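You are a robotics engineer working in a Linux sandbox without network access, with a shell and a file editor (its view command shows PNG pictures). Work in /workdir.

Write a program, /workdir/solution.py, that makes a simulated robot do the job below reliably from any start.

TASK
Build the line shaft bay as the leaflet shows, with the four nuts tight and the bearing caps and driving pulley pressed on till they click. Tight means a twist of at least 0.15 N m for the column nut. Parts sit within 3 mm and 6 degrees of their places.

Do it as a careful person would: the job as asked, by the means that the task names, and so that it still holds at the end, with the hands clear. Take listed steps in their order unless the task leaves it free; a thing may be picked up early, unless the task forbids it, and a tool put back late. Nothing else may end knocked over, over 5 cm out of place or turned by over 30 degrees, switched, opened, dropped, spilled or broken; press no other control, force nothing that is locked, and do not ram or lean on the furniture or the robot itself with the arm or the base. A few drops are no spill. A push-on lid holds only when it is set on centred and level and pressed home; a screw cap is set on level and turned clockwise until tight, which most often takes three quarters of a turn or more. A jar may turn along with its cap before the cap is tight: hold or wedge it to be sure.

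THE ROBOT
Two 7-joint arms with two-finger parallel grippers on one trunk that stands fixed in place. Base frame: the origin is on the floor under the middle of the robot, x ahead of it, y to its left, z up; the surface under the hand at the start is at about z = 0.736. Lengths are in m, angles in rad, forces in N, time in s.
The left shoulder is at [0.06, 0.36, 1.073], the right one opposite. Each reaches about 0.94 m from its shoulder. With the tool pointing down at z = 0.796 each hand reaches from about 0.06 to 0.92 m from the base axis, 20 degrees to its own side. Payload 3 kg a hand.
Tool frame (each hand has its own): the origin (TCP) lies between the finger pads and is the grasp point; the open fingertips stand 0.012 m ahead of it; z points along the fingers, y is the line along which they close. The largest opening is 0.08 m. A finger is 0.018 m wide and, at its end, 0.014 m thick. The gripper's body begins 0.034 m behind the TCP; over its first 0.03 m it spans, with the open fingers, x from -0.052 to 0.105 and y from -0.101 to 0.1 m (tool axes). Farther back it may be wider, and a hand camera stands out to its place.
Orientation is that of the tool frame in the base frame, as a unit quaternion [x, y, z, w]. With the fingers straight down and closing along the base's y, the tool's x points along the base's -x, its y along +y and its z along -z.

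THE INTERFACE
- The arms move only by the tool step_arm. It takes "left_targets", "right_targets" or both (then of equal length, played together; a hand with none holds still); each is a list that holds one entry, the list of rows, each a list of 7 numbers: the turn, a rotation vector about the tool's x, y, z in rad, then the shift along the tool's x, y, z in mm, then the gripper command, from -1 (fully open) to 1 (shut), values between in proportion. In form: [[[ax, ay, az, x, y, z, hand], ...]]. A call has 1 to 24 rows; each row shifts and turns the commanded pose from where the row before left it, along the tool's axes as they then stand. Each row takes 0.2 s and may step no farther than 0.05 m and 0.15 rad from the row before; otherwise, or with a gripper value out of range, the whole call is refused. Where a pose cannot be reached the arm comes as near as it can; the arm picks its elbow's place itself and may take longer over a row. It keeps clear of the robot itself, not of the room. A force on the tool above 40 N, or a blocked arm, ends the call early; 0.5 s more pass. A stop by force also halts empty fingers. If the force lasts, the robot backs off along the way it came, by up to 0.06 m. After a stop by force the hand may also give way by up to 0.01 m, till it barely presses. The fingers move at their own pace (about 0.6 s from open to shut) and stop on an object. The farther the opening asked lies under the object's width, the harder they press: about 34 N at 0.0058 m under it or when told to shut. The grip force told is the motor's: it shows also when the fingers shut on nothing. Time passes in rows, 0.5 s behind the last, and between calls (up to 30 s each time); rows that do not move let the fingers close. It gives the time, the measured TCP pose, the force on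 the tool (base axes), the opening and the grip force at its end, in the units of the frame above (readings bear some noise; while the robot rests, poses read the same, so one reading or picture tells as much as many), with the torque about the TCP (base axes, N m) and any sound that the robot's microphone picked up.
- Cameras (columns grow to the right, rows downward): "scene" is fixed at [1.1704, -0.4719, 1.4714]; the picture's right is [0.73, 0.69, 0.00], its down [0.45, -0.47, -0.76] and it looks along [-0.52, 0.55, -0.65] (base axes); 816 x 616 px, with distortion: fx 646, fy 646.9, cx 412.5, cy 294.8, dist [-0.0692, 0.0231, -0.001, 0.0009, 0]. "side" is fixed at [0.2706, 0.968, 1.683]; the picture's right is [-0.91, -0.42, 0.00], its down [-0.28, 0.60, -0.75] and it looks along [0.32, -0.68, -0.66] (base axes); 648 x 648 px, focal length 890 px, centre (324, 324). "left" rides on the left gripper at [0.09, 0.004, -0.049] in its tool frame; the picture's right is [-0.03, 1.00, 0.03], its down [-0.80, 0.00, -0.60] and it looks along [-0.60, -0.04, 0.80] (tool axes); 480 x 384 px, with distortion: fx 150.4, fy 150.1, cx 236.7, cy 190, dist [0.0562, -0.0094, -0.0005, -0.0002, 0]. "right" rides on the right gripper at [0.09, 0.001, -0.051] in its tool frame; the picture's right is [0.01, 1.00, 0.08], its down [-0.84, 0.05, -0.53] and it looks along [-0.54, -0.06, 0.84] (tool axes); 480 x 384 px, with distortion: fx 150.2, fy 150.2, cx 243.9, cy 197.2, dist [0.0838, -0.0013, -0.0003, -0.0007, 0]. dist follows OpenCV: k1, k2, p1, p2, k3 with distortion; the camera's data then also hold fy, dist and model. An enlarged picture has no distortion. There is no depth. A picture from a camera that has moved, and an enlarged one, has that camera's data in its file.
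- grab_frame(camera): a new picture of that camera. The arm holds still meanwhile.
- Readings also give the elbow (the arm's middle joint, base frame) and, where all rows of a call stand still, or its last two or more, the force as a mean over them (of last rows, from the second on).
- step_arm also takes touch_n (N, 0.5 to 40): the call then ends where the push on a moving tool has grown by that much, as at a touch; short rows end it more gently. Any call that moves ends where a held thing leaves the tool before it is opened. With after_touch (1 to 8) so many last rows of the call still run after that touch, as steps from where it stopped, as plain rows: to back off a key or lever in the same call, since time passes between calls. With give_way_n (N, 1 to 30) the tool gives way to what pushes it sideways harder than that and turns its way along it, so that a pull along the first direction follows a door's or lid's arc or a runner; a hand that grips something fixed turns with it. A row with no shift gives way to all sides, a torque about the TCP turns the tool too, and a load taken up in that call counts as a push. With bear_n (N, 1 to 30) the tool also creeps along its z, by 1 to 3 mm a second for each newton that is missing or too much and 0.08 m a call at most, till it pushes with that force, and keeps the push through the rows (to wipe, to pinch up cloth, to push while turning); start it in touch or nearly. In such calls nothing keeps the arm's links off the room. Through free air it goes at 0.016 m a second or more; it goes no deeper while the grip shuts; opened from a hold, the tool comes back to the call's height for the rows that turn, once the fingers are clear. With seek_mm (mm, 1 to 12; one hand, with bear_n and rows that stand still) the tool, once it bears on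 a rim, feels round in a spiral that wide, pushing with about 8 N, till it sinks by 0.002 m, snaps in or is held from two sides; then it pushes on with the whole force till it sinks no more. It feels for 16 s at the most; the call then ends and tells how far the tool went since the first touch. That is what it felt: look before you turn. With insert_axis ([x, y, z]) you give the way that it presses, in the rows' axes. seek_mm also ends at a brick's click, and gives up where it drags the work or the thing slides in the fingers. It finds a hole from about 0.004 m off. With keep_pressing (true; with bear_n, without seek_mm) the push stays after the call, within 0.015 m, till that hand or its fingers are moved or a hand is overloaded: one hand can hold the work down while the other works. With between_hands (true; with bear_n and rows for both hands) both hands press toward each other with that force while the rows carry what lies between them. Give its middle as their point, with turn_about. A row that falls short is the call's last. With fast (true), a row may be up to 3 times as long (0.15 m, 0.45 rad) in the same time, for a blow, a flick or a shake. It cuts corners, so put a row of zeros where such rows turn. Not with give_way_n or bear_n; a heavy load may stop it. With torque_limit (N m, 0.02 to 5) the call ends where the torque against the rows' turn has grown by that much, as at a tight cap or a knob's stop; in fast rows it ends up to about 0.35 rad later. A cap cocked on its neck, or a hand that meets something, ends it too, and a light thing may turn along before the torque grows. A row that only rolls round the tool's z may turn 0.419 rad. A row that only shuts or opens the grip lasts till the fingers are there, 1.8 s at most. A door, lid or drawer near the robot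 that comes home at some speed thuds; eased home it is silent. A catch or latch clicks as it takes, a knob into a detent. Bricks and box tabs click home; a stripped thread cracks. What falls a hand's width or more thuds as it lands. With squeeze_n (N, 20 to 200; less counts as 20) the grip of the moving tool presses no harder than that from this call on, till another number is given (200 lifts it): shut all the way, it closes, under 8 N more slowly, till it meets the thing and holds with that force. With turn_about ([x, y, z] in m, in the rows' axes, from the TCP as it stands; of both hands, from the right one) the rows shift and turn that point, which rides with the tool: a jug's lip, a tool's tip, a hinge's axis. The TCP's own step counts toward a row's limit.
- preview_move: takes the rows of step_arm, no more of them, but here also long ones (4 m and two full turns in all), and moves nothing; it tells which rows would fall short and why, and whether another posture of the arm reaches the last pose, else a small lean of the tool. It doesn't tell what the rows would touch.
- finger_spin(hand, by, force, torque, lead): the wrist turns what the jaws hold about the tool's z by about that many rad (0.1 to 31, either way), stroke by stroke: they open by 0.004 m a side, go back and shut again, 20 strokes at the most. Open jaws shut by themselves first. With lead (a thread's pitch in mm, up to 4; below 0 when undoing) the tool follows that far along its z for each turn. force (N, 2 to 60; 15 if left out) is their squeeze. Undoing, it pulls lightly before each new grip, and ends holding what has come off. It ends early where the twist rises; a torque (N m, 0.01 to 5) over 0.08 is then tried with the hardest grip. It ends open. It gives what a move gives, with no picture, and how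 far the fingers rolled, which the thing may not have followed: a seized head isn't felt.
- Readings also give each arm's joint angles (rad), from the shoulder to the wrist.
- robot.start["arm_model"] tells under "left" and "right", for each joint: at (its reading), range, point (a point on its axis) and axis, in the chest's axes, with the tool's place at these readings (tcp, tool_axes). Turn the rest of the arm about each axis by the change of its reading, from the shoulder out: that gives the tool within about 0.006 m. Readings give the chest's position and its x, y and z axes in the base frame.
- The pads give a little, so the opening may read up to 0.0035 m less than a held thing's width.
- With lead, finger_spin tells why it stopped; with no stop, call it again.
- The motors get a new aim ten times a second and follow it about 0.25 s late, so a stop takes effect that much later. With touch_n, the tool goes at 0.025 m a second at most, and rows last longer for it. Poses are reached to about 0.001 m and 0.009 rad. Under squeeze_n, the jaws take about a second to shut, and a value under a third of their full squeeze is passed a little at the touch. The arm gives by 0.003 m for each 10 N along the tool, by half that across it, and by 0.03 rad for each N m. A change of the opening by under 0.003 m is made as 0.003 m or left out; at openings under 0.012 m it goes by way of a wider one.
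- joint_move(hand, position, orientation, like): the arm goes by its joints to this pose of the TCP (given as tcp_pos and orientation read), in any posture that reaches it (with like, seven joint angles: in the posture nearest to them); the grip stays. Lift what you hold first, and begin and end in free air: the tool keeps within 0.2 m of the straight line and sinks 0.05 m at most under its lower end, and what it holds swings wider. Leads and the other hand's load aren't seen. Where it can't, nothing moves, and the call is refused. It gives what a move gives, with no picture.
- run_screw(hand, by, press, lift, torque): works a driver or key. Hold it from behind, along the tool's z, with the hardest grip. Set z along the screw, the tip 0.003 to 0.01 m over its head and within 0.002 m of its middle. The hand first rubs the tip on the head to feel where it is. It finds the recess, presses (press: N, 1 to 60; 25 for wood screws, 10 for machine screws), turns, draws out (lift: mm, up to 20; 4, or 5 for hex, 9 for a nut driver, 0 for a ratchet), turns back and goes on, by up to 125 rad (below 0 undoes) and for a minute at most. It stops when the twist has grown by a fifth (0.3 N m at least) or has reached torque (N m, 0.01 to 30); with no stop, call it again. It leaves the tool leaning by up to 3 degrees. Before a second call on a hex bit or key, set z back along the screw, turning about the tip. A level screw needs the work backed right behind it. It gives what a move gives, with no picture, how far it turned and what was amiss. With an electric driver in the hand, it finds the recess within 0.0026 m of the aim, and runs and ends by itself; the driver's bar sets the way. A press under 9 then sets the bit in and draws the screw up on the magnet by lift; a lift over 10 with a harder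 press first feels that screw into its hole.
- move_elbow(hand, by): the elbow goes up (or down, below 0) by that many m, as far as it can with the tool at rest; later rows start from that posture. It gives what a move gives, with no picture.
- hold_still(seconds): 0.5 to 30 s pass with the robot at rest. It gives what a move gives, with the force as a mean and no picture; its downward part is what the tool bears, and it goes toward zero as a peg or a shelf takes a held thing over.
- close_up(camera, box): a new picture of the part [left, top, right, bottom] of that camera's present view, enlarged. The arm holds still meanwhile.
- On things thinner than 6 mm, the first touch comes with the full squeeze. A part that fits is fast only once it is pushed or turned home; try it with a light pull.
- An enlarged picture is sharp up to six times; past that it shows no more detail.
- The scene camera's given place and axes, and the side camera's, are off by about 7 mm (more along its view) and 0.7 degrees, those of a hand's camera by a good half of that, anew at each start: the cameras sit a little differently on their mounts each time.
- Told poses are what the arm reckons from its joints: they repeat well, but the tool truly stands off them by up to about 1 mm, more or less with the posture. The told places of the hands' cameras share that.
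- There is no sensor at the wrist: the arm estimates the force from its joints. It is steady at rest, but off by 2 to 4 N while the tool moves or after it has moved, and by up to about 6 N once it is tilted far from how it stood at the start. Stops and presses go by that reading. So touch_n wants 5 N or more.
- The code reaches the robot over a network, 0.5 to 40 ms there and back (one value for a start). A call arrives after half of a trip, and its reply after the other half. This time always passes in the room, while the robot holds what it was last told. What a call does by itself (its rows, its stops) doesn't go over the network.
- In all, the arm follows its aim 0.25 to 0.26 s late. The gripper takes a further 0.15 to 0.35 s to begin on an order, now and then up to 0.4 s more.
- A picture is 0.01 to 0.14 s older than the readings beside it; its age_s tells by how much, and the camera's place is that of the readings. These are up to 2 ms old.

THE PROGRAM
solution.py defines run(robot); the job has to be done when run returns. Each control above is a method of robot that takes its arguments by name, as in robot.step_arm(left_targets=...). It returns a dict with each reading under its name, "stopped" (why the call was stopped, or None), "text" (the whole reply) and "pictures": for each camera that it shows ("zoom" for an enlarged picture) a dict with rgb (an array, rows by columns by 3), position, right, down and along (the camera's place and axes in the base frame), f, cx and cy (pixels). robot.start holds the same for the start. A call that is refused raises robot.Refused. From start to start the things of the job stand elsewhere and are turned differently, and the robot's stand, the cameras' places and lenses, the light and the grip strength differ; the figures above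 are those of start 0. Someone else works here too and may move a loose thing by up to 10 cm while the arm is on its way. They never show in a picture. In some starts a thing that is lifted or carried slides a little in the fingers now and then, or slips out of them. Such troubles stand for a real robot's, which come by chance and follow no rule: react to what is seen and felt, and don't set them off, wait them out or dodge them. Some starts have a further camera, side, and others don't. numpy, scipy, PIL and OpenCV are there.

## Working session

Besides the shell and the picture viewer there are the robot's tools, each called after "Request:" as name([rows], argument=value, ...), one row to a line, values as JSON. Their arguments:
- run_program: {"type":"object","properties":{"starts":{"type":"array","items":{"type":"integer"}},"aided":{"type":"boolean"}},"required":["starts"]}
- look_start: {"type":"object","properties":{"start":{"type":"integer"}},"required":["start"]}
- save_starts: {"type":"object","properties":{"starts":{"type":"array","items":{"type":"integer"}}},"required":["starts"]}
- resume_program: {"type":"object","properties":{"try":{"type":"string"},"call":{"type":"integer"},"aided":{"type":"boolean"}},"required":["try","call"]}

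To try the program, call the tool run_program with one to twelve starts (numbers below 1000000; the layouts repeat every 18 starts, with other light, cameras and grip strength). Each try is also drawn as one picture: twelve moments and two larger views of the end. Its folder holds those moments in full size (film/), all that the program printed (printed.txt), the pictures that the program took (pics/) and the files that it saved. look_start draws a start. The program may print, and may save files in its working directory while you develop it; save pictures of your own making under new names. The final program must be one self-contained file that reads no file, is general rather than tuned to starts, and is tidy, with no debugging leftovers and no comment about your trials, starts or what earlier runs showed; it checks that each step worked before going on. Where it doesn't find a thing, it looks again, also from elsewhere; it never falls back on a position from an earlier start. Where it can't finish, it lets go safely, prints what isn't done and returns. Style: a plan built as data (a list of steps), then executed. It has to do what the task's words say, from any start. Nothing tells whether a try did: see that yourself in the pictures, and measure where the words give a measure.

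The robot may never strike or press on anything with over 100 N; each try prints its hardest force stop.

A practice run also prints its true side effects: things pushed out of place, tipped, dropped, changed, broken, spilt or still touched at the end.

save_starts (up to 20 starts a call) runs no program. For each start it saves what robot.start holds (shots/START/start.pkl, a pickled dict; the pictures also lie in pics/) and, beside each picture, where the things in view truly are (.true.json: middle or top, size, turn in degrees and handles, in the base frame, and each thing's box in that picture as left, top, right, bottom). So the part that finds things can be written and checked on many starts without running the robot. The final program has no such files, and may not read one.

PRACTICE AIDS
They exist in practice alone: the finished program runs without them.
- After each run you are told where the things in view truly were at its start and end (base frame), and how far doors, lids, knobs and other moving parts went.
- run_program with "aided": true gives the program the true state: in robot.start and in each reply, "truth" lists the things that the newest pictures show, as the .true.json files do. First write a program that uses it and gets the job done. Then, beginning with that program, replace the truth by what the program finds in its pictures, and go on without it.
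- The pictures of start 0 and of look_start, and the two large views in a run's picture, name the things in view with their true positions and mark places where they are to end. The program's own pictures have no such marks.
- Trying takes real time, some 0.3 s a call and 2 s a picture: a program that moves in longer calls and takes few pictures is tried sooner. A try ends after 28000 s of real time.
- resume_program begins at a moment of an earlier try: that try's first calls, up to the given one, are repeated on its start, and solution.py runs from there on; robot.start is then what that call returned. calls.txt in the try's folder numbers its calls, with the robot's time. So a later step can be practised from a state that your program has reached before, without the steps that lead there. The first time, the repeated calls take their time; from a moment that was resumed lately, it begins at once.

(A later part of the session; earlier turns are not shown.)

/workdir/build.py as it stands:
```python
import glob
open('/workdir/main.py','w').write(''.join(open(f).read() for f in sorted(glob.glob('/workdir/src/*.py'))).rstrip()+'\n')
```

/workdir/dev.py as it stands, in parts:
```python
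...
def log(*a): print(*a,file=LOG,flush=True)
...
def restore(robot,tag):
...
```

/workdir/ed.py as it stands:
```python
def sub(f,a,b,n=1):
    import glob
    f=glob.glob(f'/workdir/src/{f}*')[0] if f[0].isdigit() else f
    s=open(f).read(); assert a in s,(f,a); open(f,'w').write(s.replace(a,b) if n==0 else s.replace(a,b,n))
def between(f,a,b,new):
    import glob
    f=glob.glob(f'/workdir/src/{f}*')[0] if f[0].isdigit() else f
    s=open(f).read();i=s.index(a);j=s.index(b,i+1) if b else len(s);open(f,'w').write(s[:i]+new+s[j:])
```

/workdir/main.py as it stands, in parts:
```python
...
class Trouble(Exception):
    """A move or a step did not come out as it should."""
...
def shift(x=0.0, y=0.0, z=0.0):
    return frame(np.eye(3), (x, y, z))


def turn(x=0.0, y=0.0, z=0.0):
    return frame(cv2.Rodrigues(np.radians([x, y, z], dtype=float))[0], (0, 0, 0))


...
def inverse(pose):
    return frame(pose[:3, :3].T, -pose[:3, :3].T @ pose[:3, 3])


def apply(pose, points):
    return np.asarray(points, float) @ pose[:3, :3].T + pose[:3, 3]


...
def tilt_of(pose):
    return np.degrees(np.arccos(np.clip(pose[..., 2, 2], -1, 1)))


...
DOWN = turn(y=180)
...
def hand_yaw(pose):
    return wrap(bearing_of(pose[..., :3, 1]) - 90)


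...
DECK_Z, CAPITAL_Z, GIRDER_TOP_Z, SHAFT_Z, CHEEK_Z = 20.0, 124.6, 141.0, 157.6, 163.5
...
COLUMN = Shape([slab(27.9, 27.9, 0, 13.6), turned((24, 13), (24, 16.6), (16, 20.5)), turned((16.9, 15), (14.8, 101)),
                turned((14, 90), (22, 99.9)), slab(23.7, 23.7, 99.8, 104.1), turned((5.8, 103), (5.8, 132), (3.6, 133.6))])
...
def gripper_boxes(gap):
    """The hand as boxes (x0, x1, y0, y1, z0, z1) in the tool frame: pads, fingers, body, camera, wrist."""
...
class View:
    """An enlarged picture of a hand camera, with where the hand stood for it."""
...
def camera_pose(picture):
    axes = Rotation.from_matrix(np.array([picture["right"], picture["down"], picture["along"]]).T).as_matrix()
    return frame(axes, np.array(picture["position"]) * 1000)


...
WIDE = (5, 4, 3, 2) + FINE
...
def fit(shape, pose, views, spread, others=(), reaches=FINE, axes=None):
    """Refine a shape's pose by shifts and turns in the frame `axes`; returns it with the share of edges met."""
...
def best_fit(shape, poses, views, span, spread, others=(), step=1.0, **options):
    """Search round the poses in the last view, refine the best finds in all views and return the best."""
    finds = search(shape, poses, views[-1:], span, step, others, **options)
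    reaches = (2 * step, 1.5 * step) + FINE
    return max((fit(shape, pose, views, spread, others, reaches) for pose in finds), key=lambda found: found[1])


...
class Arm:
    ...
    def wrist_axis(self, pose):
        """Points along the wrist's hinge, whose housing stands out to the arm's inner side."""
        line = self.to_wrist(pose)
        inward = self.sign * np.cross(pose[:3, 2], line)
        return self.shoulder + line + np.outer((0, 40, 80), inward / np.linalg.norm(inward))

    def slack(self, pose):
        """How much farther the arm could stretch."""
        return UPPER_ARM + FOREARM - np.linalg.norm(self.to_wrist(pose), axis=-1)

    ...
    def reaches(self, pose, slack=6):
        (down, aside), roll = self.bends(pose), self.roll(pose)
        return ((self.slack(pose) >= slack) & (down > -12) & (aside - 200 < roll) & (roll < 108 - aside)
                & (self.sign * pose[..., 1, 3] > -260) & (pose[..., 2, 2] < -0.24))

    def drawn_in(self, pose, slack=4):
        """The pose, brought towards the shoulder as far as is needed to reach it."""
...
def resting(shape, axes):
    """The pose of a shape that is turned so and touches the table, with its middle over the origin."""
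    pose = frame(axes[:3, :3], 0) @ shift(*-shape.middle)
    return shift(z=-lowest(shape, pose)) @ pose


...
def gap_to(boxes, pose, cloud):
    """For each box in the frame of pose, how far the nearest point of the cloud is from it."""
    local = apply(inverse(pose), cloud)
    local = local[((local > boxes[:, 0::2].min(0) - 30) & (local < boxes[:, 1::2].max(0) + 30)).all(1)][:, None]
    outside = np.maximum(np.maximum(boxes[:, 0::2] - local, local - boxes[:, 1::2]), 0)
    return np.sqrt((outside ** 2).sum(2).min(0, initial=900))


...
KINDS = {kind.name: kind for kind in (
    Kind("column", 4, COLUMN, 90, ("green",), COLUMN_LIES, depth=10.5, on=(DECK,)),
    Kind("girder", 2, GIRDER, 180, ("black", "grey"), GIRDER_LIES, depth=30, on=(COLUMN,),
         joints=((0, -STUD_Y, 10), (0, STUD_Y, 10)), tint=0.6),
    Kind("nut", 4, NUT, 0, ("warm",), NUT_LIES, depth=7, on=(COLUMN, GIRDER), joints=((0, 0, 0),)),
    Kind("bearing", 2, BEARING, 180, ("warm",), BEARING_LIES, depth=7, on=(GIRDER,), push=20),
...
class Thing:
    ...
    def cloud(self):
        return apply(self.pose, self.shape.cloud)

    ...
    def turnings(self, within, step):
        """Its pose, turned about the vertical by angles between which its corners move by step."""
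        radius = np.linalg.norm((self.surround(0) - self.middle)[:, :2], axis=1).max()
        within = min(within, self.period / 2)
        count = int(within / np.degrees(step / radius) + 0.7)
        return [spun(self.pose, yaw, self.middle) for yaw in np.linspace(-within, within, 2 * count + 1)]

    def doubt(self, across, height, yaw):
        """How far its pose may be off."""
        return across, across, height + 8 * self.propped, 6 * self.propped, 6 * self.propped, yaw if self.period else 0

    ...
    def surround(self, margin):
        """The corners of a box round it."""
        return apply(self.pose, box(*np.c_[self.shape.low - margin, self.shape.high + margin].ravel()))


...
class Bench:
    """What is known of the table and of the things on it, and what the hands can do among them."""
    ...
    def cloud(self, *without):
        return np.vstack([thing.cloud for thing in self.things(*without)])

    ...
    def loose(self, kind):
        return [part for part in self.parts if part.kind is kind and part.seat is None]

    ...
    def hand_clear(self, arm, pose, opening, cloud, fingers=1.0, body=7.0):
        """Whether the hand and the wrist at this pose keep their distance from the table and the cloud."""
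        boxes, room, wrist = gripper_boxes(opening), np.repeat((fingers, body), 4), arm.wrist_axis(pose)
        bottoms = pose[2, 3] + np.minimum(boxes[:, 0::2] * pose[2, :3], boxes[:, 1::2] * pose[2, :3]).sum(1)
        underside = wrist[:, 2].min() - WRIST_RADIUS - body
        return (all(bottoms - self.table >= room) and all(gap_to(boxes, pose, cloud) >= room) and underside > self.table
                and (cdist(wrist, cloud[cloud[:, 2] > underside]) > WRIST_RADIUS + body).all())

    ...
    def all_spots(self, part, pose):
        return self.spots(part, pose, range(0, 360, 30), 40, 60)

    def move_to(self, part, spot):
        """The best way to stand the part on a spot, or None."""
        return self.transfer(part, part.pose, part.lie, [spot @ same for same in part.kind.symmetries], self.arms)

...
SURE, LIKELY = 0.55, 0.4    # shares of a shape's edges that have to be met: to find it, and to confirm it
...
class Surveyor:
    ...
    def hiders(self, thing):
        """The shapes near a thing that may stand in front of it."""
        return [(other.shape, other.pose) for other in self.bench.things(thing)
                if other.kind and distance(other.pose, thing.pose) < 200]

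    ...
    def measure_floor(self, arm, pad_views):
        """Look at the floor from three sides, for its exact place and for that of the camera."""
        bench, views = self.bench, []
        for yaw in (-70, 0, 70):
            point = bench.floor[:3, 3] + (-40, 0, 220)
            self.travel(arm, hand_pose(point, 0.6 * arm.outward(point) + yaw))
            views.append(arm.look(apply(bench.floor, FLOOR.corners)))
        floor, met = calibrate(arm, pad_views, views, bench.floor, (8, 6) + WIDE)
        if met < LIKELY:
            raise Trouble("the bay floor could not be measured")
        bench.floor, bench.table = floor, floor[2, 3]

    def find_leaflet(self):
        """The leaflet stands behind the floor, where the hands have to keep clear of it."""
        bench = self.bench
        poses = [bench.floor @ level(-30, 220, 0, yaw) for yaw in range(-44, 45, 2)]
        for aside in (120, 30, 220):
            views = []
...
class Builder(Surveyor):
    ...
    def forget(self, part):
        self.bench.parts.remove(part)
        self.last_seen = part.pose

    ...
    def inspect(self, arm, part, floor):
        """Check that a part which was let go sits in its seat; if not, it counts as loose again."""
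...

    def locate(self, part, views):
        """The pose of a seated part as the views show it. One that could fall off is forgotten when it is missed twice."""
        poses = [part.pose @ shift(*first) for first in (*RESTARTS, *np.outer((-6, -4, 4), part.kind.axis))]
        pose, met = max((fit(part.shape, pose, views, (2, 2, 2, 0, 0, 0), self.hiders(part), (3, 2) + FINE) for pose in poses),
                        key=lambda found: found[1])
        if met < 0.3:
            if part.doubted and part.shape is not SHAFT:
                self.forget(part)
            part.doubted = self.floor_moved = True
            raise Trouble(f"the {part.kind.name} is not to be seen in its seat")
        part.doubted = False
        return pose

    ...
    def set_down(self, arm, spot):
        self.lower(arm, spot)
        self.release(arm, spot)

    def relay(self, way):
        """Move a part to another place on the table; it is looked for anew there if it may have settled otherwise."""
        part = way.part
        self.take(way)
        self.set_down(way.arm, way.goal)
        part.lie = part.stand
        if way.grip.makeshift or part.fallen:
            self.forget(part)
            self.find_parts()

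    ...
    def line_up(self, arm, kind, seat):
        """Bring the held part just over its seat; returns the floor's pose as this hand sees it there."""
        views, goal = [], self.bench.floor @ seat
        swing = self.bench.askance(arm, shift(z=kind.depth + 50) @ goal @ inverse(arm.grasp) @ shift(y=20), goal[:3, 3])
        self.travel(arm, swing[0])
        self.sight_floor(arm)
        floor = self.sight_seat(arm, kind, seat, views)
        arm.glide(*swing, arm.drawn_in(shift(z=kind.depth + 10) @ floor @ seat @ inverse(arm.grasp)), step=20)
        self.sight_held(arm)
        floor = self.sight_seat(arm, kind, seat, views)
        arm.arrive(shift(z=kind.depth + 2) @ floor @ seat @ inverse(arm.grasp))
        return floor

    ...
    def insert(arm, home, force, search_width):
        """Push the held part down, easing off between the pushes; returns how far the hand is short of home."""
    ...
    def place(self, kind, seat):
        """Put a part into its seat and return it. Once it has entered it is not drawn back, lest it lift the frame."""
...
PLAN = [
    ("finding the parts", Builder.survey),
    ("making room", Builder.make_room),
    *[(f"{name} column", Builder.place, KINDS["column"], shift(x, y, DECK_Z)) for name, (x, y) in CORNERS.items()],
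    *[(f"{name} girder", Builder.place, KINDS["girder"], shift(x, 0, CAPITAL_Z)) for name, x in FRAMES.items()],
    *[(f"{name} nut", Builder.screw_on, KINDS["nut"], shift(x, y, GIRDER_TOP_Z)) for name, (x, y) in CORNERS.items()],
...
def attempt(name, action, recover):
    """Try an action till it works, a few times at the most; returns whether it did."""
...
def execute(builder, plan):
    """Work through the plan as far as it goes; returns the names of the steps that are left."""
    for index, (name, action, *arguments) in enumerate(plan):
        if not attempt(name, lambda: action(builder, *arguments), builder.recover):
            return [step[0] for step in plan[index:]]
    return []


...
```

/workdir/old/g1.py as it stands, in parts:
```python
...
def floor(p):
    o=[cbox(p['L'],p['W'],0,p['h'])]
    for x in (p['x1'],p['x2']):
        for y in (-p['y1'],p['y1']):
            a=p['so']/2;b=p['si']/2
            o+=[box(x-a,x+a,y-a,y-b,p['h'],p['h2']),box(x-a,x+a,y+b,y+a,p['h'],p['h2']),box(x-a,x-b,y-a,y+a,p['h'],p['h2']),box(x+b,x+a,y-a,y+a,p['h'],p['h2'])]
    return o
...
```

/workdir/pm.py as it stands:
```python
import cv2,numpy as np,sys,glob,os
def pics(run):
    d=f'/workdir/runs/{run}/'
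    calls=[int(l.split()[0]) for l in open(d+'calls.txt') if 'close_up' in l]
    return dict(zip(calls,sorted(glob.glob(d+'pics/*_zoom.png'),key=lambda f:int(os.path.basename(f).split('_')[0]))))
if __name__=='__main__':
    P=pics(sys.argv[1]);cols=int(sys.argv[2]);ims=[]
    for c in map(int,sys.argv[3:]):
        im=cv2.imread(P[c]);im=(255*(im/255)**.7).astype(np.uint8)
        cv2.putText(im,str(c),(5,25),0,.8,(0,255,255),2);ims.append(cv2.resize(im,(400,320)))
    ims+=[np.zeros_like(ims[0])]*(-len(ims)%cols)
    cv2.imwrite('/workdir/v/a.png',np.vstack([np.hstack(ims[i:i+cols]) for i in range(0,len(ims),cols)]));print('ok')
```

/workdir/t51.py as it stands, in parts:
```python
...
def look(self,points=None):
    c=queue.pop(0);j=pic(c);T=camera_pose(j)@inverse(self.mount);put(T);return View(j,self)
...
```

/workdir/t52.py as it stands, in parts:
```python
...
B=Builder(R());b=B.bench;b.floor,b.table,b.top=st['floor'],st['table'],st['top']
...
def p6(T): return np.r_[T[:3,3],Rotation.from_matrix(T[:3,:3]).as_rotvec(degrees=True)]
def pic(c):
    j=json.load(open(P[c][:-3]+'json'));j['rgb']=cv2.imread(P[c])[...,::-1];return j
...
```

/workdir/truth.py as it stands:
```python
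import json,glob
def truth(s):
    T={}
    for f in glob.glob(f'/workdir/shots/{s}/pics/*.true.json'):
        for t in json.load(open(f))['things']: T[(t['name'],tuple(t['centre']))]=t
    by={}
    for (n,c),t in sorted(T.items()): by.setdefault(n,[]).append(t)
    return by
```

View /workdir/v/a.png

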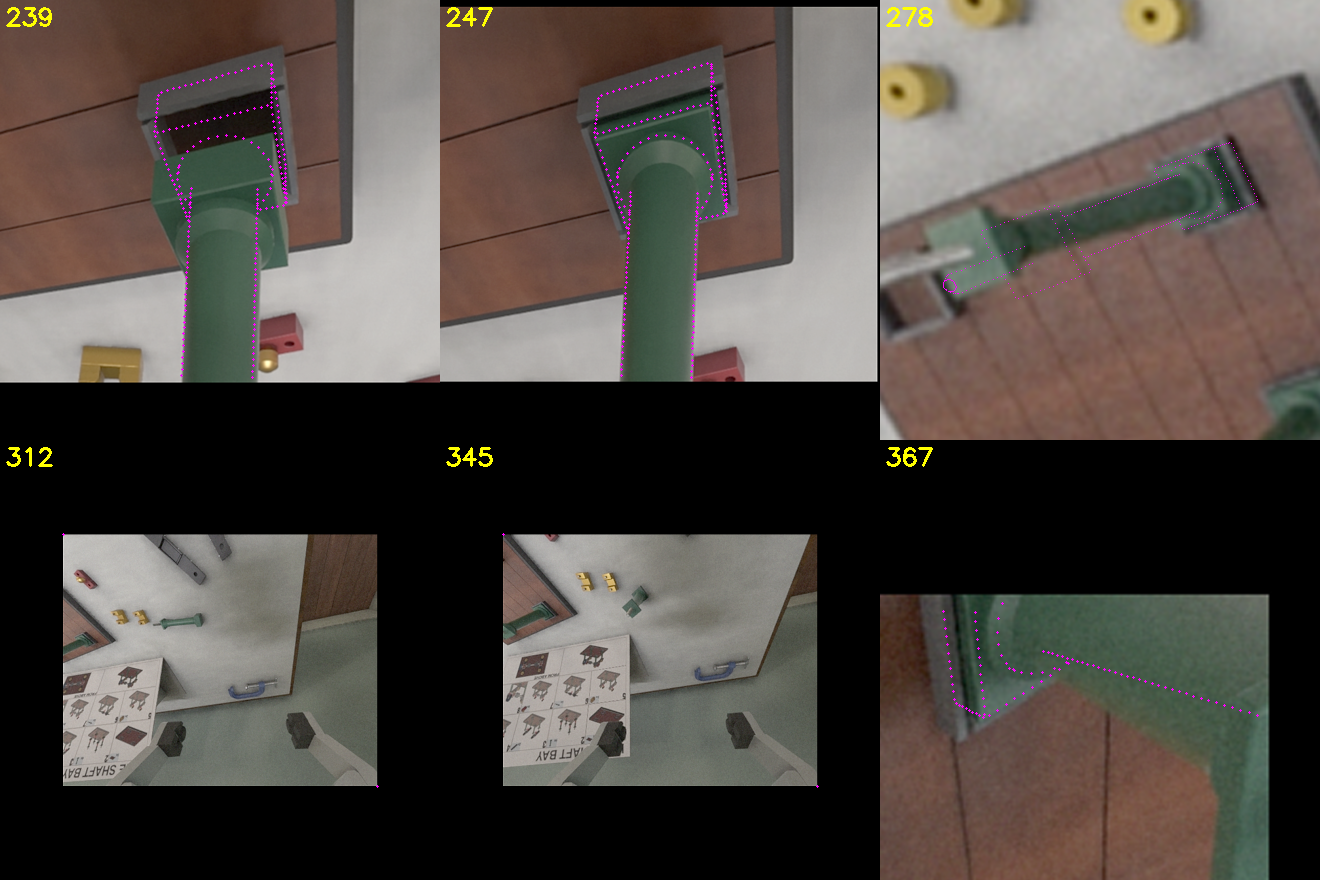

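```bash
cd /workdir; sed -n '1,/^    j=json.load/p' t52.py > t53.py && cat >> t53.py <<'EOF'
col=b.floor@shift(-75,-55,20);cloud=apply(col,COLUMN.cloud);print(col[:3,3])
arm=B.arms[0]
for c in (254,257,262,268,278):
    T=camera_pose(pic(c))@inverse(arm.mount);print(c,T[:3,3],'yaw',round(float(hand_yaw(T))),'tilt',round(float(tilt_of(T@DOWN))),'z',T[:3,2],gap_to(gripper_boxes(24),T,cloud),apply(inverse(T)@col,(0,0,133.6)),'\n   wrist',arm.wrist_axis(T).round().tolist(),cdist(arm.wrist_axis(T),cloud).min(1))
arm=B.arms[1]
T=camera_pose(pic(247))@inverse(arm.mount);print(T[:3,3],hand_yaw(T),tilt_of(T@DOWN),gap_to(gripper_boxes(31),T,cloud),apply(inverse(T)@col,(0,0,133.6)),arm.slack(T),arm.slack(shift(z=130)@T))
print(arm.drawn_in(shift(z=135)@T)[:3,3])
arm=B.arms[0]
views=[]
for c in (401,408):
    T=camera_pose(pic(c))@inverse(arm.mount);B.rig.readings.update(left_tcp_pos=T[:3,3]/1000,left_orientation=Rotation.from_matrix(T[:3,:3]).as_quat());views.append(View(pic(c),arm))
best=max((fit(COLUMN,col@turn(x,y),views,(1,1,2,3,3,2),(),WIDE) for x in range(-8,9,4) for y in range(-8,9,4)),key=lambda f:f[1]);print(best[1],p6(inverse(col)@best[0]),apply(best[0],(0,0,133))-apply(col,(0,0,133)))
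EOF
python3 t53.py; python3 pm.py 057_start6052 4 254 257 262 268; sed -n 240,278p runs/057_start6052/calls.txt | awk '{printf "%s %s %s; ",$1,$2,substr($4,1,4)}'
```

```text
[712.08  70.49 765.82]
254 [826.42 205.72 850.21] yaw -94 tilt 33 z [ 0.23  0.49 -0.84] [30. 30. 30. 30. 30. 30. 30. 30.] [ -87.77  -90.22 -133.94] 
   wrist [[698.0, 138.0, 1022.0], [685.0, 107.0, 1000.0], [673.0, 76.0, 979.0]] [139.96 109.89  87.87]
257 [887.78 229.19 805.57] yaw -154 tilt 33 z [ 0.55  0.05 -0.84] [30. 30. 30. 30. 30. 30. 30. 30.] [-155.62   84.51 -183.04] 
   wrist [[704.0, 244.0, 934.0], [695.0, 205.0, 926.0], [686.0, 167.0, 918.0]] [171.9  135.22  99.17]
262 [892.4  220.73 794.3 ] yaw -155 tilt 33 z [ 0.55  0.04 -0.84] [30. 30. 30. 30. 30. 30. 30. 30.] [-149.52   82.18 -192.43] 
   wrist [[708.0, 238.0, 922.0], [699.0, 200.0, 914.0], [690.0, 162.0, 907.0]] [162.51 125.33  90.19]
268 [727.35 299.53 810.67] yaw -90 tilt 59 z [ 0.    0.86 -0.51] [30. 30. 30. 30. 30. 30. 30.  0.] [ -40.5   -15.35 -242.27] 
   wrist [[645.0, 138.0, 943.0], [631.0, 119.0, 911.0], [616.0, 100.0, 879.0]] [103.02  88.52  84.6 ]
278 [ 720.69  279.64 1046.79] yaw 0 tilt 20 z [-0.34  0.   -0.94] [30. 30. 30. 30. 30. 30. 30. 30.] [ -40.66 -209.51  141.37] 
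   wrist [[709.0, 291.0, 1271.0], [704.0, 251.0, 1273.0], [699.0, 211.0, 1274.0]] [431.2  414.07 400.21]
[710.37  67.06 929.39] 89.06758919377046 39.97649137267255 [21.52 19.86 30.   30.   30.   30.   30.   30.  ] [16.61 -1.54 25.18] 92.44415608492693 80.74507194190369
[ 710.37   67.06 1064.39]
0.47070650456783103 [-0.58  1.03  3.96  3.61  9.02 -0.24] [ -2.07 -21.43   2.06]
ok
240 297.3 clos; 241 299.0 step; 242 300.5 step; 243 301.7 step; 244 304.0 step; 245 305.3 step; 246 306.4 hold; 247 306.4 clos; 248 317.1 step; 249 321.3 step; 250 326.2 step; 251 330.1 step; 252 331.3 step; 253 332.3 hold; 254 332.3 clos; 255 335.9 step; 256 337.0 hold; 257 337.0 clos; 258 338.5 step; 259 340.1 step; 260 342.0 step; 261 343.1 hold; 262 343.1 clos; 263 343.1 clos; 264 345.1 step; 265 348.2 step; 266 349.4 step; 267 350.4 hold; 268 350.4 clos; 269 350.4 clos; 270 351.5 step; 271 352.9 step; 272 354.0 step; 273 355.3 step; 274 357.1 step; 275 361.4 step; 276 362.6 step; 277 363.6 hold; 278 363.6 clos; 
```

View /workdir/v/a.png

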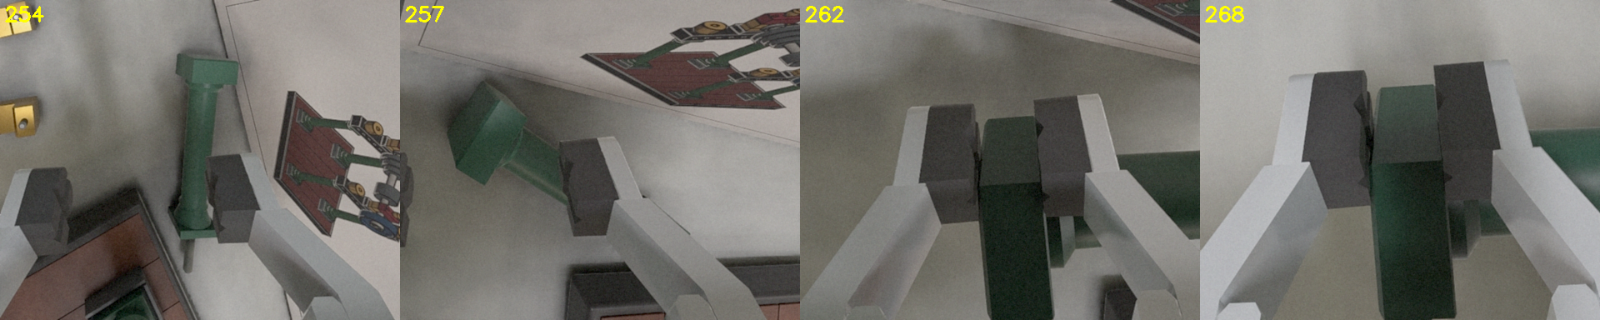

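```bash
cd /workdir && cat > e_.py <<'EOF'
from ed import *
sub('50','''    def move_to(self, part, spot):''','''    def can_bring(self, arm, goal):
        """Whether the hand stays clear with its part at a goal, as that part now sits in the fingers."""
        return self.hand_clear(arm, goal @ inverse(arm.grasp), arm.gap, self.cloud(), -np.inf, 2)

    def landing(self, arm, spot):
        """The spot for the held part, or another like it if the hand would foul something there."""
        if self.can_bring(arm, spot):
            return spot
        pose = inverse(shift(*apply(spot, arm.held.shape.middle)[:2], self.table)) @ spot
        for other in self.all_spots(arm.held, pose):
            if arm.reaches(other @ inverse(arm.grasp)) and self.can_bring(arm, other):
                return other
        raise Trouble(f"there is no room to set the {arm.held.kind.name} down")

    def move_to(self, part, spot):''')
sub('70','''        self.set_down(way.arm, way.goal)
        part.lie''','''        self.set_down(way.arm, self.bench.landing(way.arm, way.goal))
        part.lie''')
sub('70','''        views, goal = [], self.bench.floor @ seat
''','''        views, goal = [], self.bench.floor @ seat
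        if not self.bench.can_bring(arm, goal):
            raise Trouble(f"the {kind.name} has slid too far in the fingers")
''')
between('70','''        if met < LIKELY:
            self.forget(part)
            raise Trouble(f"the {part.kind.name} is not in its seat")''','    def locate','''        if met < LIKELY:
            found, met = best_fit(part.shape, part.turnings(20, 1.5), [arm.look(part.surround(20))], 16, part.doubt(2, 1, 3),
                                  self.hiders(part))
            if met < SURE:
                self.forget(part)
        part.pose, part.seat = found, None
        raise Trouble(f"the {part.kind.name} is not home in its seat")

''')
EOF
python3 e_.py && python3 build.py && cat > solution.py <<'EOF'
import sys
sys.path.insert(0,'/workdir')
from dev import *
import dev
def run(robot):
    B=restore(robot,'6');N[0]=414;b=B.bench;arm=B.arms[0]
    def pr(*a): log('!!',*a);print(N[0],*a)
    main.print=pr
    g=min(b.loose(KINDS['girder']),key=lambda p:p.pose[1,3]);g.seat=shift(-75,0,CAPITAL_Z);g.pose=b.floor@g.seat
    arm.opening=31;arm.settled=False
    first=[1]
    def act():
        if first: first.pop();B.inspect(arm,g,b.floor)
        B.place(*PLAN[6][2:])
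    print(attempt('girder',act,B.recover))
    execute(B,PLAN[7:8])
EOF
```

```text
(no output)
```

Request:
resume_program(try="057_start6052", call=414)

```text
start 6052: the program ran to its end; ended at 686 s after 115 calls; force stops 0; side effects: none; picture: runs/059_start6052/film.png
truly, at the start (base frame, m): bay floor middle [0.784, 0.012, 0.761], turned -76.0 degrees; bay column middle [0.858, 0.271, 0.813], turned -77.0 degrees; bay column middle [0.88, 0.359, 0.813], turned -48.0 degrees; bay column middle [0.853, -0.135, 0.813], turned -65.0 degrees; bay column middle [0.958, -0.219, 0.813], turned -68.0 degrees; bay girder middle [0.663, 0.397, 0.758], turned -47.0 degrees; shaft bearing middle [0.779, 0.269, 0.761], turned -87.0 degrees; bay girder middle [0.617, 0.471, 0.758], turned -62.0 degrees; shaft bearing middle [0.773, 0.216, 0.761], turned -94.0 degrees; line shaft middle [0.76, -0.291, 0.779], turned -162.0 degrees; column nut middle [0.639, 0.055, 0.754], turned -74.0 degrees; column nut middle [0.576, 0.111, 0.754], turned -61.0 degrees; column nut middle [0.625, -0.019, 0.754], turned -67.0 degrees; column nut middle [0.66, -0.063, 0.754], turned -41.0 degrees; bearing cap middle [0.585, 0.237, 0.758], turned -57.0 degrees; bearing cap middle [0.69, 0.188, 0.758], turned -67.0 degrees
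truly, at the end (base frame, m): bay floor middle [0.784, 0.012, 0.761], turned -76.0 degrees; bay column middle [0.75, -0.075, 0.833], turned -76.0 degrees; bay column middle [0.819, 0.098, 0.833], turned -75.0 degrees; bay column middle [0.856, -0.048, 0.833], turned -76.0 degrees; bay column middle [0.712, 0.071, 0.833], turned 14.0 degrees; bay girder middle [0.766, 0.084, 0.883], turned -75.0 degrees; shaft bearing middle [0.779, 0.269, 0.761], turned -87.0 degrees; bay girder middle [0.803, -0.06, 0.883], turned 105.0 degrees; shaft bearing middle [0.773, 0.216, 0.761], turned -94.0 degrees; line shaft middle [0.76, -0.291, 0.779], turned -162.0 degrees; column nut middle [0.639, 0.055, 0.754], turned -74.0 degrees; column nut middle [0.576, 0.111, 0.754], turned -61.0 degrees; column nut middle [0.625, -0.019, 0.754], turned -67.0 degrees; column nut middle [0.66, -0.063, 0.754], turned -41.0 degrees; bearing cap middle [0.585, 0.237, 0.758], turned -57.0 degrees; bearing cap middle [0.69, 0.188, 0.758], turned -67.0 degrees
427 girder: the girder is not home in its seat
True
```

```bash
cd /workdir && cat > e_.py <<'EOF'
from ed import *
sub('50','''        pose = inverse(shift(*apply(spot, arm.held.shape.middle)[:2], self.table)) @ spot
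        for other in self.all_spots(arm.held, pose):''','''        for other in self.all_spots(arm.held, resting(arm.held.shape, spot)):''')
EOF
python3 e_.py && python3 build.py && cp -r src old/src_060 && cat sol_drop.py
```

```text
import sys
sys.path.insert(0,'/workdir')
from dev import *
CH={'girder':.6,'column':.2};LASTSTEP=8;MAXD=4;FORCE=0
def run(robot):
    rng=np.random.default_rng(start_no());go=Surveyor.go;st=dict(n=0,fresh=False);gr=Builder.grasp
    def grasp(self,way,*a):
        gr(self,way,*a);st['fresh']=not way.part.fallen
    def go_(self,arm,goal):
        if arm.held and st['fresh']:
            st['fresh']=False
            if st['n']<MAXD and rng.random()<CH.get(arm.held.kind.name,0):
                st['n']+=1;st['force']=FORCE;legs=self.bench.route(arm,goal);path=legs[0]+legs[1]
                k=1 if rng.random()<.4 else rng.integers(1,len(path)//2+2)
                arm.glide(*path[:k]);log('  DROP',arm.held.kind.name,arm.pose[:3,3].round())
                arm.move(opening=arm.gap+10)
        go(self,arm,goal)
    Surveyor.go=go_;Builder.grasp=grasp
    main.ATTEMPTS=9
    rt=Bench.right;pn=Bench.pinches
    def right(self,part):
        if st.pop('force',0):
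            P=[g for g in pn(self,part) if rng.random()<.02];Bench.pinches=lambda s,p:P
            try: w=next(self.makeshifts(part),None)
            finally: Bench.pinches=pn
            if w: log('   forced',p6(inverse(w.grip.pose)@w.grip.entry),w.grip.pose[:3,3]);return w
        return rt(self,part)
    Bench.right=right
    fp=Surveyor.find_parts
    def find_parts(self):
        try: fp(self)
        except Trouble as e:
            if 'not to be seen' in str(e): raise RuntimeError(str(e))
            raise
    Surveyor.find_parts=find_parts
    B=run_plan(robot,0,LASTSTEP);save(B,'end')
```

```bash
cd /workdir && cat >> dev.py <<'EOF'
_cb=Bench.can_bring
def can_bring(self,arm,goal):
    r=_cb(self,arm,goal);T=goal@inverse(arm.grasp)
    log('   BRING',arm.held.kind.name,r,gap_to(gripper_boxes(arm.gap)[4:],T,self.cloud()).min().round(1),'tilt',tilt_of(T@DOWN).round());return r
Bench.can_bring=can_bring
EOF
sed -e "s/^CH=.*/CH={'column':.55};LASTSTEP=8;MAXD=3;FORCE=1/" -e "s/^    main.ATTEMPTS=9/    ld=Bench.landing;cb=Bench.can_bring\n    def landing(self,arm,spot):\n        if rng.random()<.5:\n            log('   forced landing');Bench.can_bring=lambda s,a,g:distance(g,spot)>30 and cb(s,a,g)\n        try: return ld(self,arm,spot)\n        finally: Bench.can_bring=cb\n    Bench.landing=landing/" sol_drop.py > solution.py && sed -n 1,30p solution.py | grep -n "landing\|CH="
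```

```text
4:CH={'column':.55};LASTSTEP=8;MAXD=3;FORCE=1
19:    ld=Bench.landing;cb=Bench.can_bring
20:    def landing(self,arm,spot):
22:            log('   forced landing');Bench.can_bring=lambda s,a,g:distance(g,spot)>30 and cb(s,a,g)
25:    Bench.landing=landing
```

Request:
run_program(starts=[165,166,167,168,169,170])

```text
start 165: the program ran to its end; ended at 1183 s after 761 calls; force stops 1, the hardest at 42 N; side effects: none; picture: runs/060_start165/film.png
truly, at the start (base frame, m): bay floor middle [0.779, -0.114, 0.763], turned -100.0 degrees; bay column middle [0.85, 0.066, 0.815], turned -90.0 degrees; bay column middle [0.869, 0.137, 0.815], turned -67.0 degrees; bay column middle [0.88, -0.298, 0.815], turned -139.0 degrees; bay column middle [0.826, -0.414, 0.815], turned -102.0 degrees; bay girder middle [0.693, 0.229, 0.76], turned -93.0 degrees; shaft bearing middle [0.737, 0.087, 0.763], turned -67.0 degrees; bay girder middle [0.761, 0.369, 0.76], turned -91.0 degrees; shaft bearing middle [0.643, 0.08, 0.763], turned -63.0 degrees; line shaft middle [0.728, -0.445, 0.781], turned -162.0 degrees; column nut middle [0.589, -0.085, 0.756], turned -92.0 degrees; column nut middle [0.635, 0.028, 0.756], turned -124.0 degrees; column nut middle [0.619, -0.146, 0.756], turned -97.0 degrees; column nut middle [0.602, -0.267, 0.756], turned -87.0 degrees; bearing cap middle [0.799, 0.134, 0.76], turned -74.0 degrees; bearing cap middle [0.631, 0.136, 0.76], turned -95.0 degrees
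truly, at the end (base frame, m): bay floor middle [0.779, -0.114, 0.763], turned -100.0 degrees; bay column middle [0.737, -0.03, 0.835], turned -100.0 degrees; bay column middle [0.712, -0.178, 0.835], turned -100.0 degrees; bay column middle [0.82, -0.198, 0.835], turned -10.0 degrees; bay column middle [0.846, -0.05, 0.835], turned -100.0 degrees; bay girder middle [0.792, -0.04, 0.885], turned 80.0 degrees; shaft bearing middle [0.756, 0.112, 0.763], turned -70.0 degrees; bay girder middle [0.765, -0.188, 0.885], turned 80.0 degrees; shaft bearing middle [0.643, 0.079, 0.763], turned -63.0 degrees; line shaft middle [0.728, -0.445, 0.781], turned -162.0 degrees; column nut middle [0.589, -0.085, 0.756], turned -92.0 degrees; column nut middle [0.568, -0.132, 0.756], turned -116.0 degrees; column nut middle [0.619, -0.146, 0.756], turned -97.0 degrees; column nut middle [0.602, -0.267, 0.756], turned -87.0 degrees; bearing cap middle [0.799, 0.134, 0.76], turned -74.0 degrees; bearing cap middle [0.631, 0.136, 0.76], turned -95.0 degrees
126 far left column: the column slipped out of the fingers
156 far left column: the column slipped out of the fingers
316 far left column: the column slipped out of the fingers
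348 far left column: there is no room to set the column down
421 far right column: the column slipped out of the fingers
668 right girder: the girder is not where it was
calls 761 real 1083

start 166: the program ran to its end; ended at 688 s after 412 calls; force stops 0; side effects: none; picture: runs/060_start166/film.png
truly, at the start (base frame, m): bay floor middle [0.784, 0.012, 0.761], turned -76.0 degrees; bay column middle [0.858, 0.271, 0.813], turned -77.0 degrees; bay column middle [0.88, 0.359, 0.813], turned -48.0 degrees; bay column middle [0.853, -0.135, 0.813], turned -65.0 degrees; bay column middle [0.958, -0.219, 0.813], turned -68.0 degrees; bay girder middle [0.663, 0.397, 0.758], turned -47.0 degrees; shaft bearing middle [0.779, 0.269, 0.761], turned -87.0 degrees; bay girder middle [0.617, 0.471, 0.758], turned -62.0 degrees; shaft bearing middle [0.773, 0.216, 0.761], turned -94.0 degrees; line shaft middle [0.76, -0.291, 0.779], turned -162.0 degrees; column nut middle [0.639, 0.055, 0.754], turned -74.0 degrees; column nut middle [0.576, 0.111, 0.754], turned -61.0 degrees; column nut middle [0.625, -0.019, 0.754], turned -67.0 degrees; column nut middle [0.66, -0.063, 0.754], turned -41.0 degrees; bearing cap middle [0.585, 0.237, 0.758], turned -57.0 degrees; bearing cap middle [0.69, 0.188, 0.758], turned -67.0 degrees
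truly, at the end (base frame, m): bay floor middle [0.784, 0.012, 0.761], turned -76.0 degrees; bay column middle [0.82, 0.098, 0.833], turned -76.0 degrees; bay column middle [0.856, -0.047, 0.833], turned -76.0 degrees; bay column middle [0.909, -0.083, 0.759], turned 2.0 degrees; bay column middle [0.713, 0.07, 0.833], turned 14.0 degrees; bay girder middle [0.663, 0.397, 0.758], turned -47.0 degrees; shaft bearing middle [0.779, 0.269, 0.761], turned -87.0 degrees; bay girder middle [0.617, 0.471, 0.758], turned -62.0 degrees; shaft bearing middle [0.773, 0.216, 0.761], turned -94.0 degrees; line shaft middle [0.76, -0.291, 0.779], turned -162.0 degrees; column nut middle [0.639, 0.055, 0.754], turned -74.0 degrees; column nut middle [0.576, 0.111, 0.754], turned -61.0 degrees; column nut middle [0.625, -0.019, 0.754], turned -67.0 degrees; column nut middle [0.66, -0.063, 0.754], turned -41.0 degrees; bearing cap middle [0.585, 0.237, 0.758], turned -57.0 degrees; bearing cap middle [0.69, 0.188, 0.758], turned -67.0 degrees
178 far right column: the column slipped out of the fingers
208 far right column: the column slipped out of the fingers
241 far right column: the column slipped out of the fingers
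315 near right column: no hand can bring a column to its place
326 near right column: no hand can bring a column to its place
335 near right column: no hand can bring a column to its place
344 near right column: no hand can bring a column to its place
352 near right column: no hand can bring a column to its place
361 near right column: no hand can bring a column to its place
383 near right column: no hand can bring a column to its place
392 near right column: no hand can bring a column to its place
401 near right column: no hand can bring a column to its place
410 near right column: no hand can bring a column to its place
410 FAILED 5
calls 412 real 705

start 167: the program ran to its end; ended at 891 s after 608 calls; force stops 0; side effects: none; picture: runs/060_start167/film.png
truly, at the start (base frame, m): bay floor middle [0.769, -0.215, 0.764], turned -97.0 degrees; bay column middle [0.75, -0.044, 0.816], turned -109.0 degrees; bay column middle [0.84, 0.028, 0.816], turned -116.0 degrees; bay column middle [0.817, -0.412, 0.816], turned -117.0 degrees; bay column middle [0.775, -0.447, 0.816], turned -74.0 degrees; bay girder middle [0.759, 0.156, 0.76], turned -99.0 degrees; shaft bearing middle [0.647, -0.002, 0.764], turned -93.0 degrees; bay girder middle [0.769, 0.224, 0.76], turned -99.0 degrees; shaft bearing middle [0.798, 0.1, 0.764], turned -89.0 degrees; line shaft middle [0.66, -0.471, 0.782], turned 177.0 degrees; column nut middle [0.559, -0.12, 0.757], turned -131.0 degrees; column nut middle [0.641, -0.112, 0.757], turned -116.0 degrees; column nut middle [0.635, -0.205, 0.757], turned -150.0 degrees; column nut middle [0.53, -0.169, 0.757], turned -80.0 degrees; bearing cap middle [0.629, 0.082, 0.761], turned -77.0 degrees; bearing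 cap middle [0.715, 0.01, 0.761], turned -103.0 degrees
truly, at the end (base frame, m): bay floor middle [0.769, -0.215, 0.764], turned -97.0 degrees; bay column middle [0.706, -0.282, 0.836], turned -7.0 degrees; bay column middle [0.724, -0.133, 0.836], turned 173.0 degrees; bay column middle [0.815, -0.296, 0.836], turned -97.0 degrees; bay column middle [0.833, -0.147, 0.836], turned -97.0 degrees; bay girder middle [0.779, -0.14, 0.885], turned 83.0 degrees; shaft bearing middle [0.647, -0.002, 0.764], turned -93.0 degrees; bay girder middle [0.76, -0.29, 0.885], turned -97.0 degrees; shaft bearing middle [0.798, 0.1, 0.764], turned -89.0 degrees; line shaft middle [0.66, -0.471, 0.782], turned 177.0 degrees; column nut middle [0.559, -0.12, 0.757], turned -131.0 degrees; column nut middle [0.641, -0.112, 0.757], turned -116.0 degrees; column nut middle [0.635, -0.205, 0.757], turned -150.0 degrees; column nut middle [0.53, -0.169, 0.757], turned -80.0 degrees; bearing cap middle [0.629, 0.082, 0.761], turned -77.0 degrees; bearing cap middle [0.715, 0.01, 0.761], turned -103.0 degrees
132 far left column: the column slipped out of the fingers
157 far left column: the column slipped out of the fingers
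222 far right column: the column slipped out of the fingers
269 near left column: the column is not where it was
323 near right column: the right arm fell short of its aim
515 right girder: the girder is not where it was
calls 608 real 808

start 168: the program ran to its end; ended at 930 s after 569 calls; force stops 0; side effects: none; picture: runs/060_start168/film.png
truly, at the start (base frame, m): bay floor middle [0.751, -0.05, 0.759], turned -85.0 degrees; bay column middle [0.83, 0.154, 0.811], turned -123.0 degrees; bay column middle [0.881, 0.275, 0.811], turned -138.0 degrees; bay column middle [0.913, -0.196, 0.811], turned -66.0 degrees; bay column middle [0.831, -0.217, 0.811], turned -70.0 degrees; bay girder middle [0.703, 0.312, 0.756], turned -85.0 degrees; shaft bearing middle [0.69, 0.176, 0.759], turned -89.0 degrees; bay girder middle [0.735, 0.447, 0.756], turned -69.0 degrees; shaft bearing middle [0.825, 0.197, 0.759], turned -94.0 degrees; line shaft middle [0.746, -0.325, 0.777], turned 165.0 degrees; column nut middle [0.558, 0.013, 0.752], turned -113.0 degrees; column nut middle [0.567, 0.086, 0.752], turned -84.0 degrees; column nut middle [0.566, -0.05, 0.752], turned -54.0 degrees; column nut middle [0.584, -0.159, 0.752], turned -92.0 degrees; bearing cap middle [0.725, 0.251, 0.756], turned -88.0 degrees; bearing cap middle [0.564, 0.227, 0.756], turned -99.0 degrees
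truly, at the end (base frame, m): bay floor middle [0.751, -0.05, 0.759], turned -85.0 degrees; bay column middle [0.927, 0.164, 0.757], turned 60.0 degrees; bay column middle [0.689, 0.019, 0.831], turned -175.0 degrees; bay column middle [0.812, -0.12, 0.831], turned 5.0 degrees; bay column middle [0.798, 0.029, 0.831], turned -85.0 degrees; bay girder middle [0.703, 0.312, 0.756], turned -85.0 degrees; shaft bearing middle [0.69, 0.176, 0.759], turned -89.0 degrees; bay girder middle [0.735, 0.447, 0.756], turned -69.0 degrees; shaft bearing middle [0.825, 0.197, 0.759], turned -94.0 degrees; line shaft middle [0.746, -0.325, 0.777], turned 165.0 degrees; column nut middle [0.557, 0.027, 0.752], turned -109.0 degrees; column nut middle [0.567, 0.086, 0.752], turned -84.0 degrees; column nut middle [0.566, -0.05, 0.752], turned -54.0 degrees; column nut middle [0.584, -0.159, 0.752], turned -92.0 degrees; bearing cap middle [0.725, 0.251, 0.756], turned -88.0 degrees; bearing cap middle [0.564, 0.227, 0.756], turned -99.0 degrees
144 far left column: the column slipped out of the fingers
206 far right column: the column slipped out of the fingers
303 near left column: the column slipped out of the fingers
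370 near left column: the column slipped out of the fingers
473 near right column: the column slipped out of the fingers
485 near right column: no hand can bring a column to its place
494 near right column: no hand can bring a column to its place
506 near right column: no hand can bring a column to its place
518 near right column: no hand can bring a column to its place
527 near right column: no hand can bring a column to its place
535 near right column: no hand can bring a column to its place
546 near right column: no hand can bring a column to its place
558 near right column: no hand can bring a column to its place
566 near right column: no hand can bring a column to its place
566 FAILED 5
calls 569 real 881

start 169: the program ran to its end; ended at 778 s after 585 calls; force stops 0; side effects: none; picture: runs/060_start169/film.png
truly, at the start (base frame, m): bay floor middle [0.733, -0.265, 0.749], turned -114.0 degrees; bay column middle [0.842, -0.059, 0.801], turned -87.0 degrees; bay column middle [0.91, 0.048, 0.801], turned -74.0 degrees; bay column middle [0.798, -0.475, 0.801], turned -92.0 degrees; bay column middle [0.868, -0.503, 0.801], turned -84.0 degrees; bay girder middle [0.785, 0.088, 0.746], turned -101.0 degrees; shaft bearing middle [0.697, -0.046, 0.749], turned -129.0 degrees; bay girder middle [0.875, 0.215, 0.746], turned -96.0 degrees; shaft bearing middle [0.762, -0.022, 0.749], turned -113.0 degrees; line shaft middle [0.629, -0.583, 0.767], turned 155.0 degrees; column nut middle [0.567, -0.143, 0.742], turned -116.0 degrees; column nut middle [0.588, -0.089, 0.742], turned -92.0 degrees; column nut middle [0.551, -0.186, 0.742], turned -119.0 degrees; column nut middle [0.578, -0.282, 0.742], turned -75.0 degrees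; bearing cap middle [0.724, 0.042, 0.746], turned -81.0 degrees; bearing cap middle [0.662, 0.014, 0.746], turned -74.0 degrees
truly, at the end (base frame, m): bay floor middle [0.733, -0.265, 0.749], turned -114.0 degrees; bay column middle [0.713, -0.174, 0.821], turned -24.0 degrees; bay column middle [0.653, -0.311, 0.821], turned -114.0 degrees; bay column middle [0.814, -0.218, 0.821], turned -24.0 degrees; bay column middle [0.754, -0.355, 0.821], turned -113.0 degrees; bay girder middle [0.764, -0.196, 0.871], turned 66.0 degrees; shaft bearing middle [0.697, -0.046, 0.749], turned -129.0 degrees; bay girder middle [0.704, -0.333, 0.871], turned 67.0 degrees; shaft bearing middle [0.762, -0.022, 0.749], turned -113.0 degrees; line shaft middle [0.629, -0.583, 0.767], turned 155.0 degrees; column nut middle [0.567, -0.143, 0.742], turned -116.0 degrees; column nut middle [0.588, -0.089, 0.742], turned -92.0 degrees; column nut middle [0.551, -0.186, 0.742], turned -119.0 degrees; column nut middle [0.578, -0.282, 0.742], turned -75.0 degrees; bearing cap middle [0.724, 0.042, 0.746], turned -81.0 degrees; bearing cap middle [0.662, 0.014, 0.746], turned -74.0 degrees
142 far left column: the column slipped out of the fingers
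247 far left column: the column slipped out of the fingers
339 near left column: the column slipped out of the fingers
calls 585 real 667

start 170: the program ran to its end; ended at 375 s after 324 calls; force stops 0; side effects: none; picture: runs/060_start170/film.png
truly, at the start (base frame, m): bay floor middle [0.774, 0.131, 0.757], turned -81.0 degrees; bay column middle [0.741, 0.316, 0.809], turned -87.0 degrees; bay column middle [0.757, 0.387, 0.809], turned -57.0 degrees; bay column middle [0.889, -0.038, 0.809], turned -114.0 degrees; bay column middle [0.883, -0.124, 0.809], turned -109.0 degrees; bay girder middle [0.547, 0.427, 0.753], turned -76.0 degrees; shaft bearing middle [0.67, 0.347, 0.757], turned -76.0 degrees; bay girder middle [0.514, 0.522, 0.753], turned -67.0 degrees; shaft bearing middle [0.559, 0.159, 0.757], turned 95.0 degrees; line shaft middle [0.809, -0.161, 0.775], turned -176.0 degrees; column nut middle [0.643, 0.125, 0.75], turned -68.0 degrees; column nut middle [0.599, 0.216, 0.75], turned -97.0 degrees; column nut middle [0.606, 0.072, 0.75], turned -76.0 degrees; column nut middle [0.586, -0.023, 0.75], turned -47.0 degrees; bearing cap middle [0.708, 0.458, 0.754], turned 66.0 degrees; bearing cap middle [0.596, 0.393, 0.754], turned -61.0 degrees
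truly, at the end (base frame, m): bay floor middle [0.774, 0.131, 0.757], turned -81.0 degrees; bay column middle [0.84, 0.065, 0.829], turned -81.0 degrees; bay column middle [0.817, 0.214, 0.829], turned 9.0 degrees; bay column middle [0.731, 0.049, 0.829], turned -81.0 degrees; bay column middle [0.708, 0.197, 0.829], turned -81.0 degrees; bay girder middle [0.763, 0.206, 0.878], turned -81.0 degrees; shaft bearing middle [0.67, 0.347, 0.757], turned -76.0 degrees; bay girder middle [0.785, 0.057, 0.878], turned -81.0 degrees; shaft bearing middle [0.559, 0.159, 0.757], turned 95.0 degrees; line shaft middle [0.809, -0.161, 0.775], turned -176.0 degrees; column nut middle [0.643, 0.125, 0.75], turned -68.0 degrees; column nut middle [0.599, 0.216, 0.75], turned -97.0 degrees; column nut middle [0.606, 0.072, 0.75], turned -76.0 degrees; column nut middle [0.586, -0.023, 0.75], turned -47.0 degrees; bearing cap middle [0.708, 0.458, 0.754], turned 66.0 degrees; bearing cap middle [0.596, 0.393, 0.754], turned -61.0 degrees
calls 324 real 328
```

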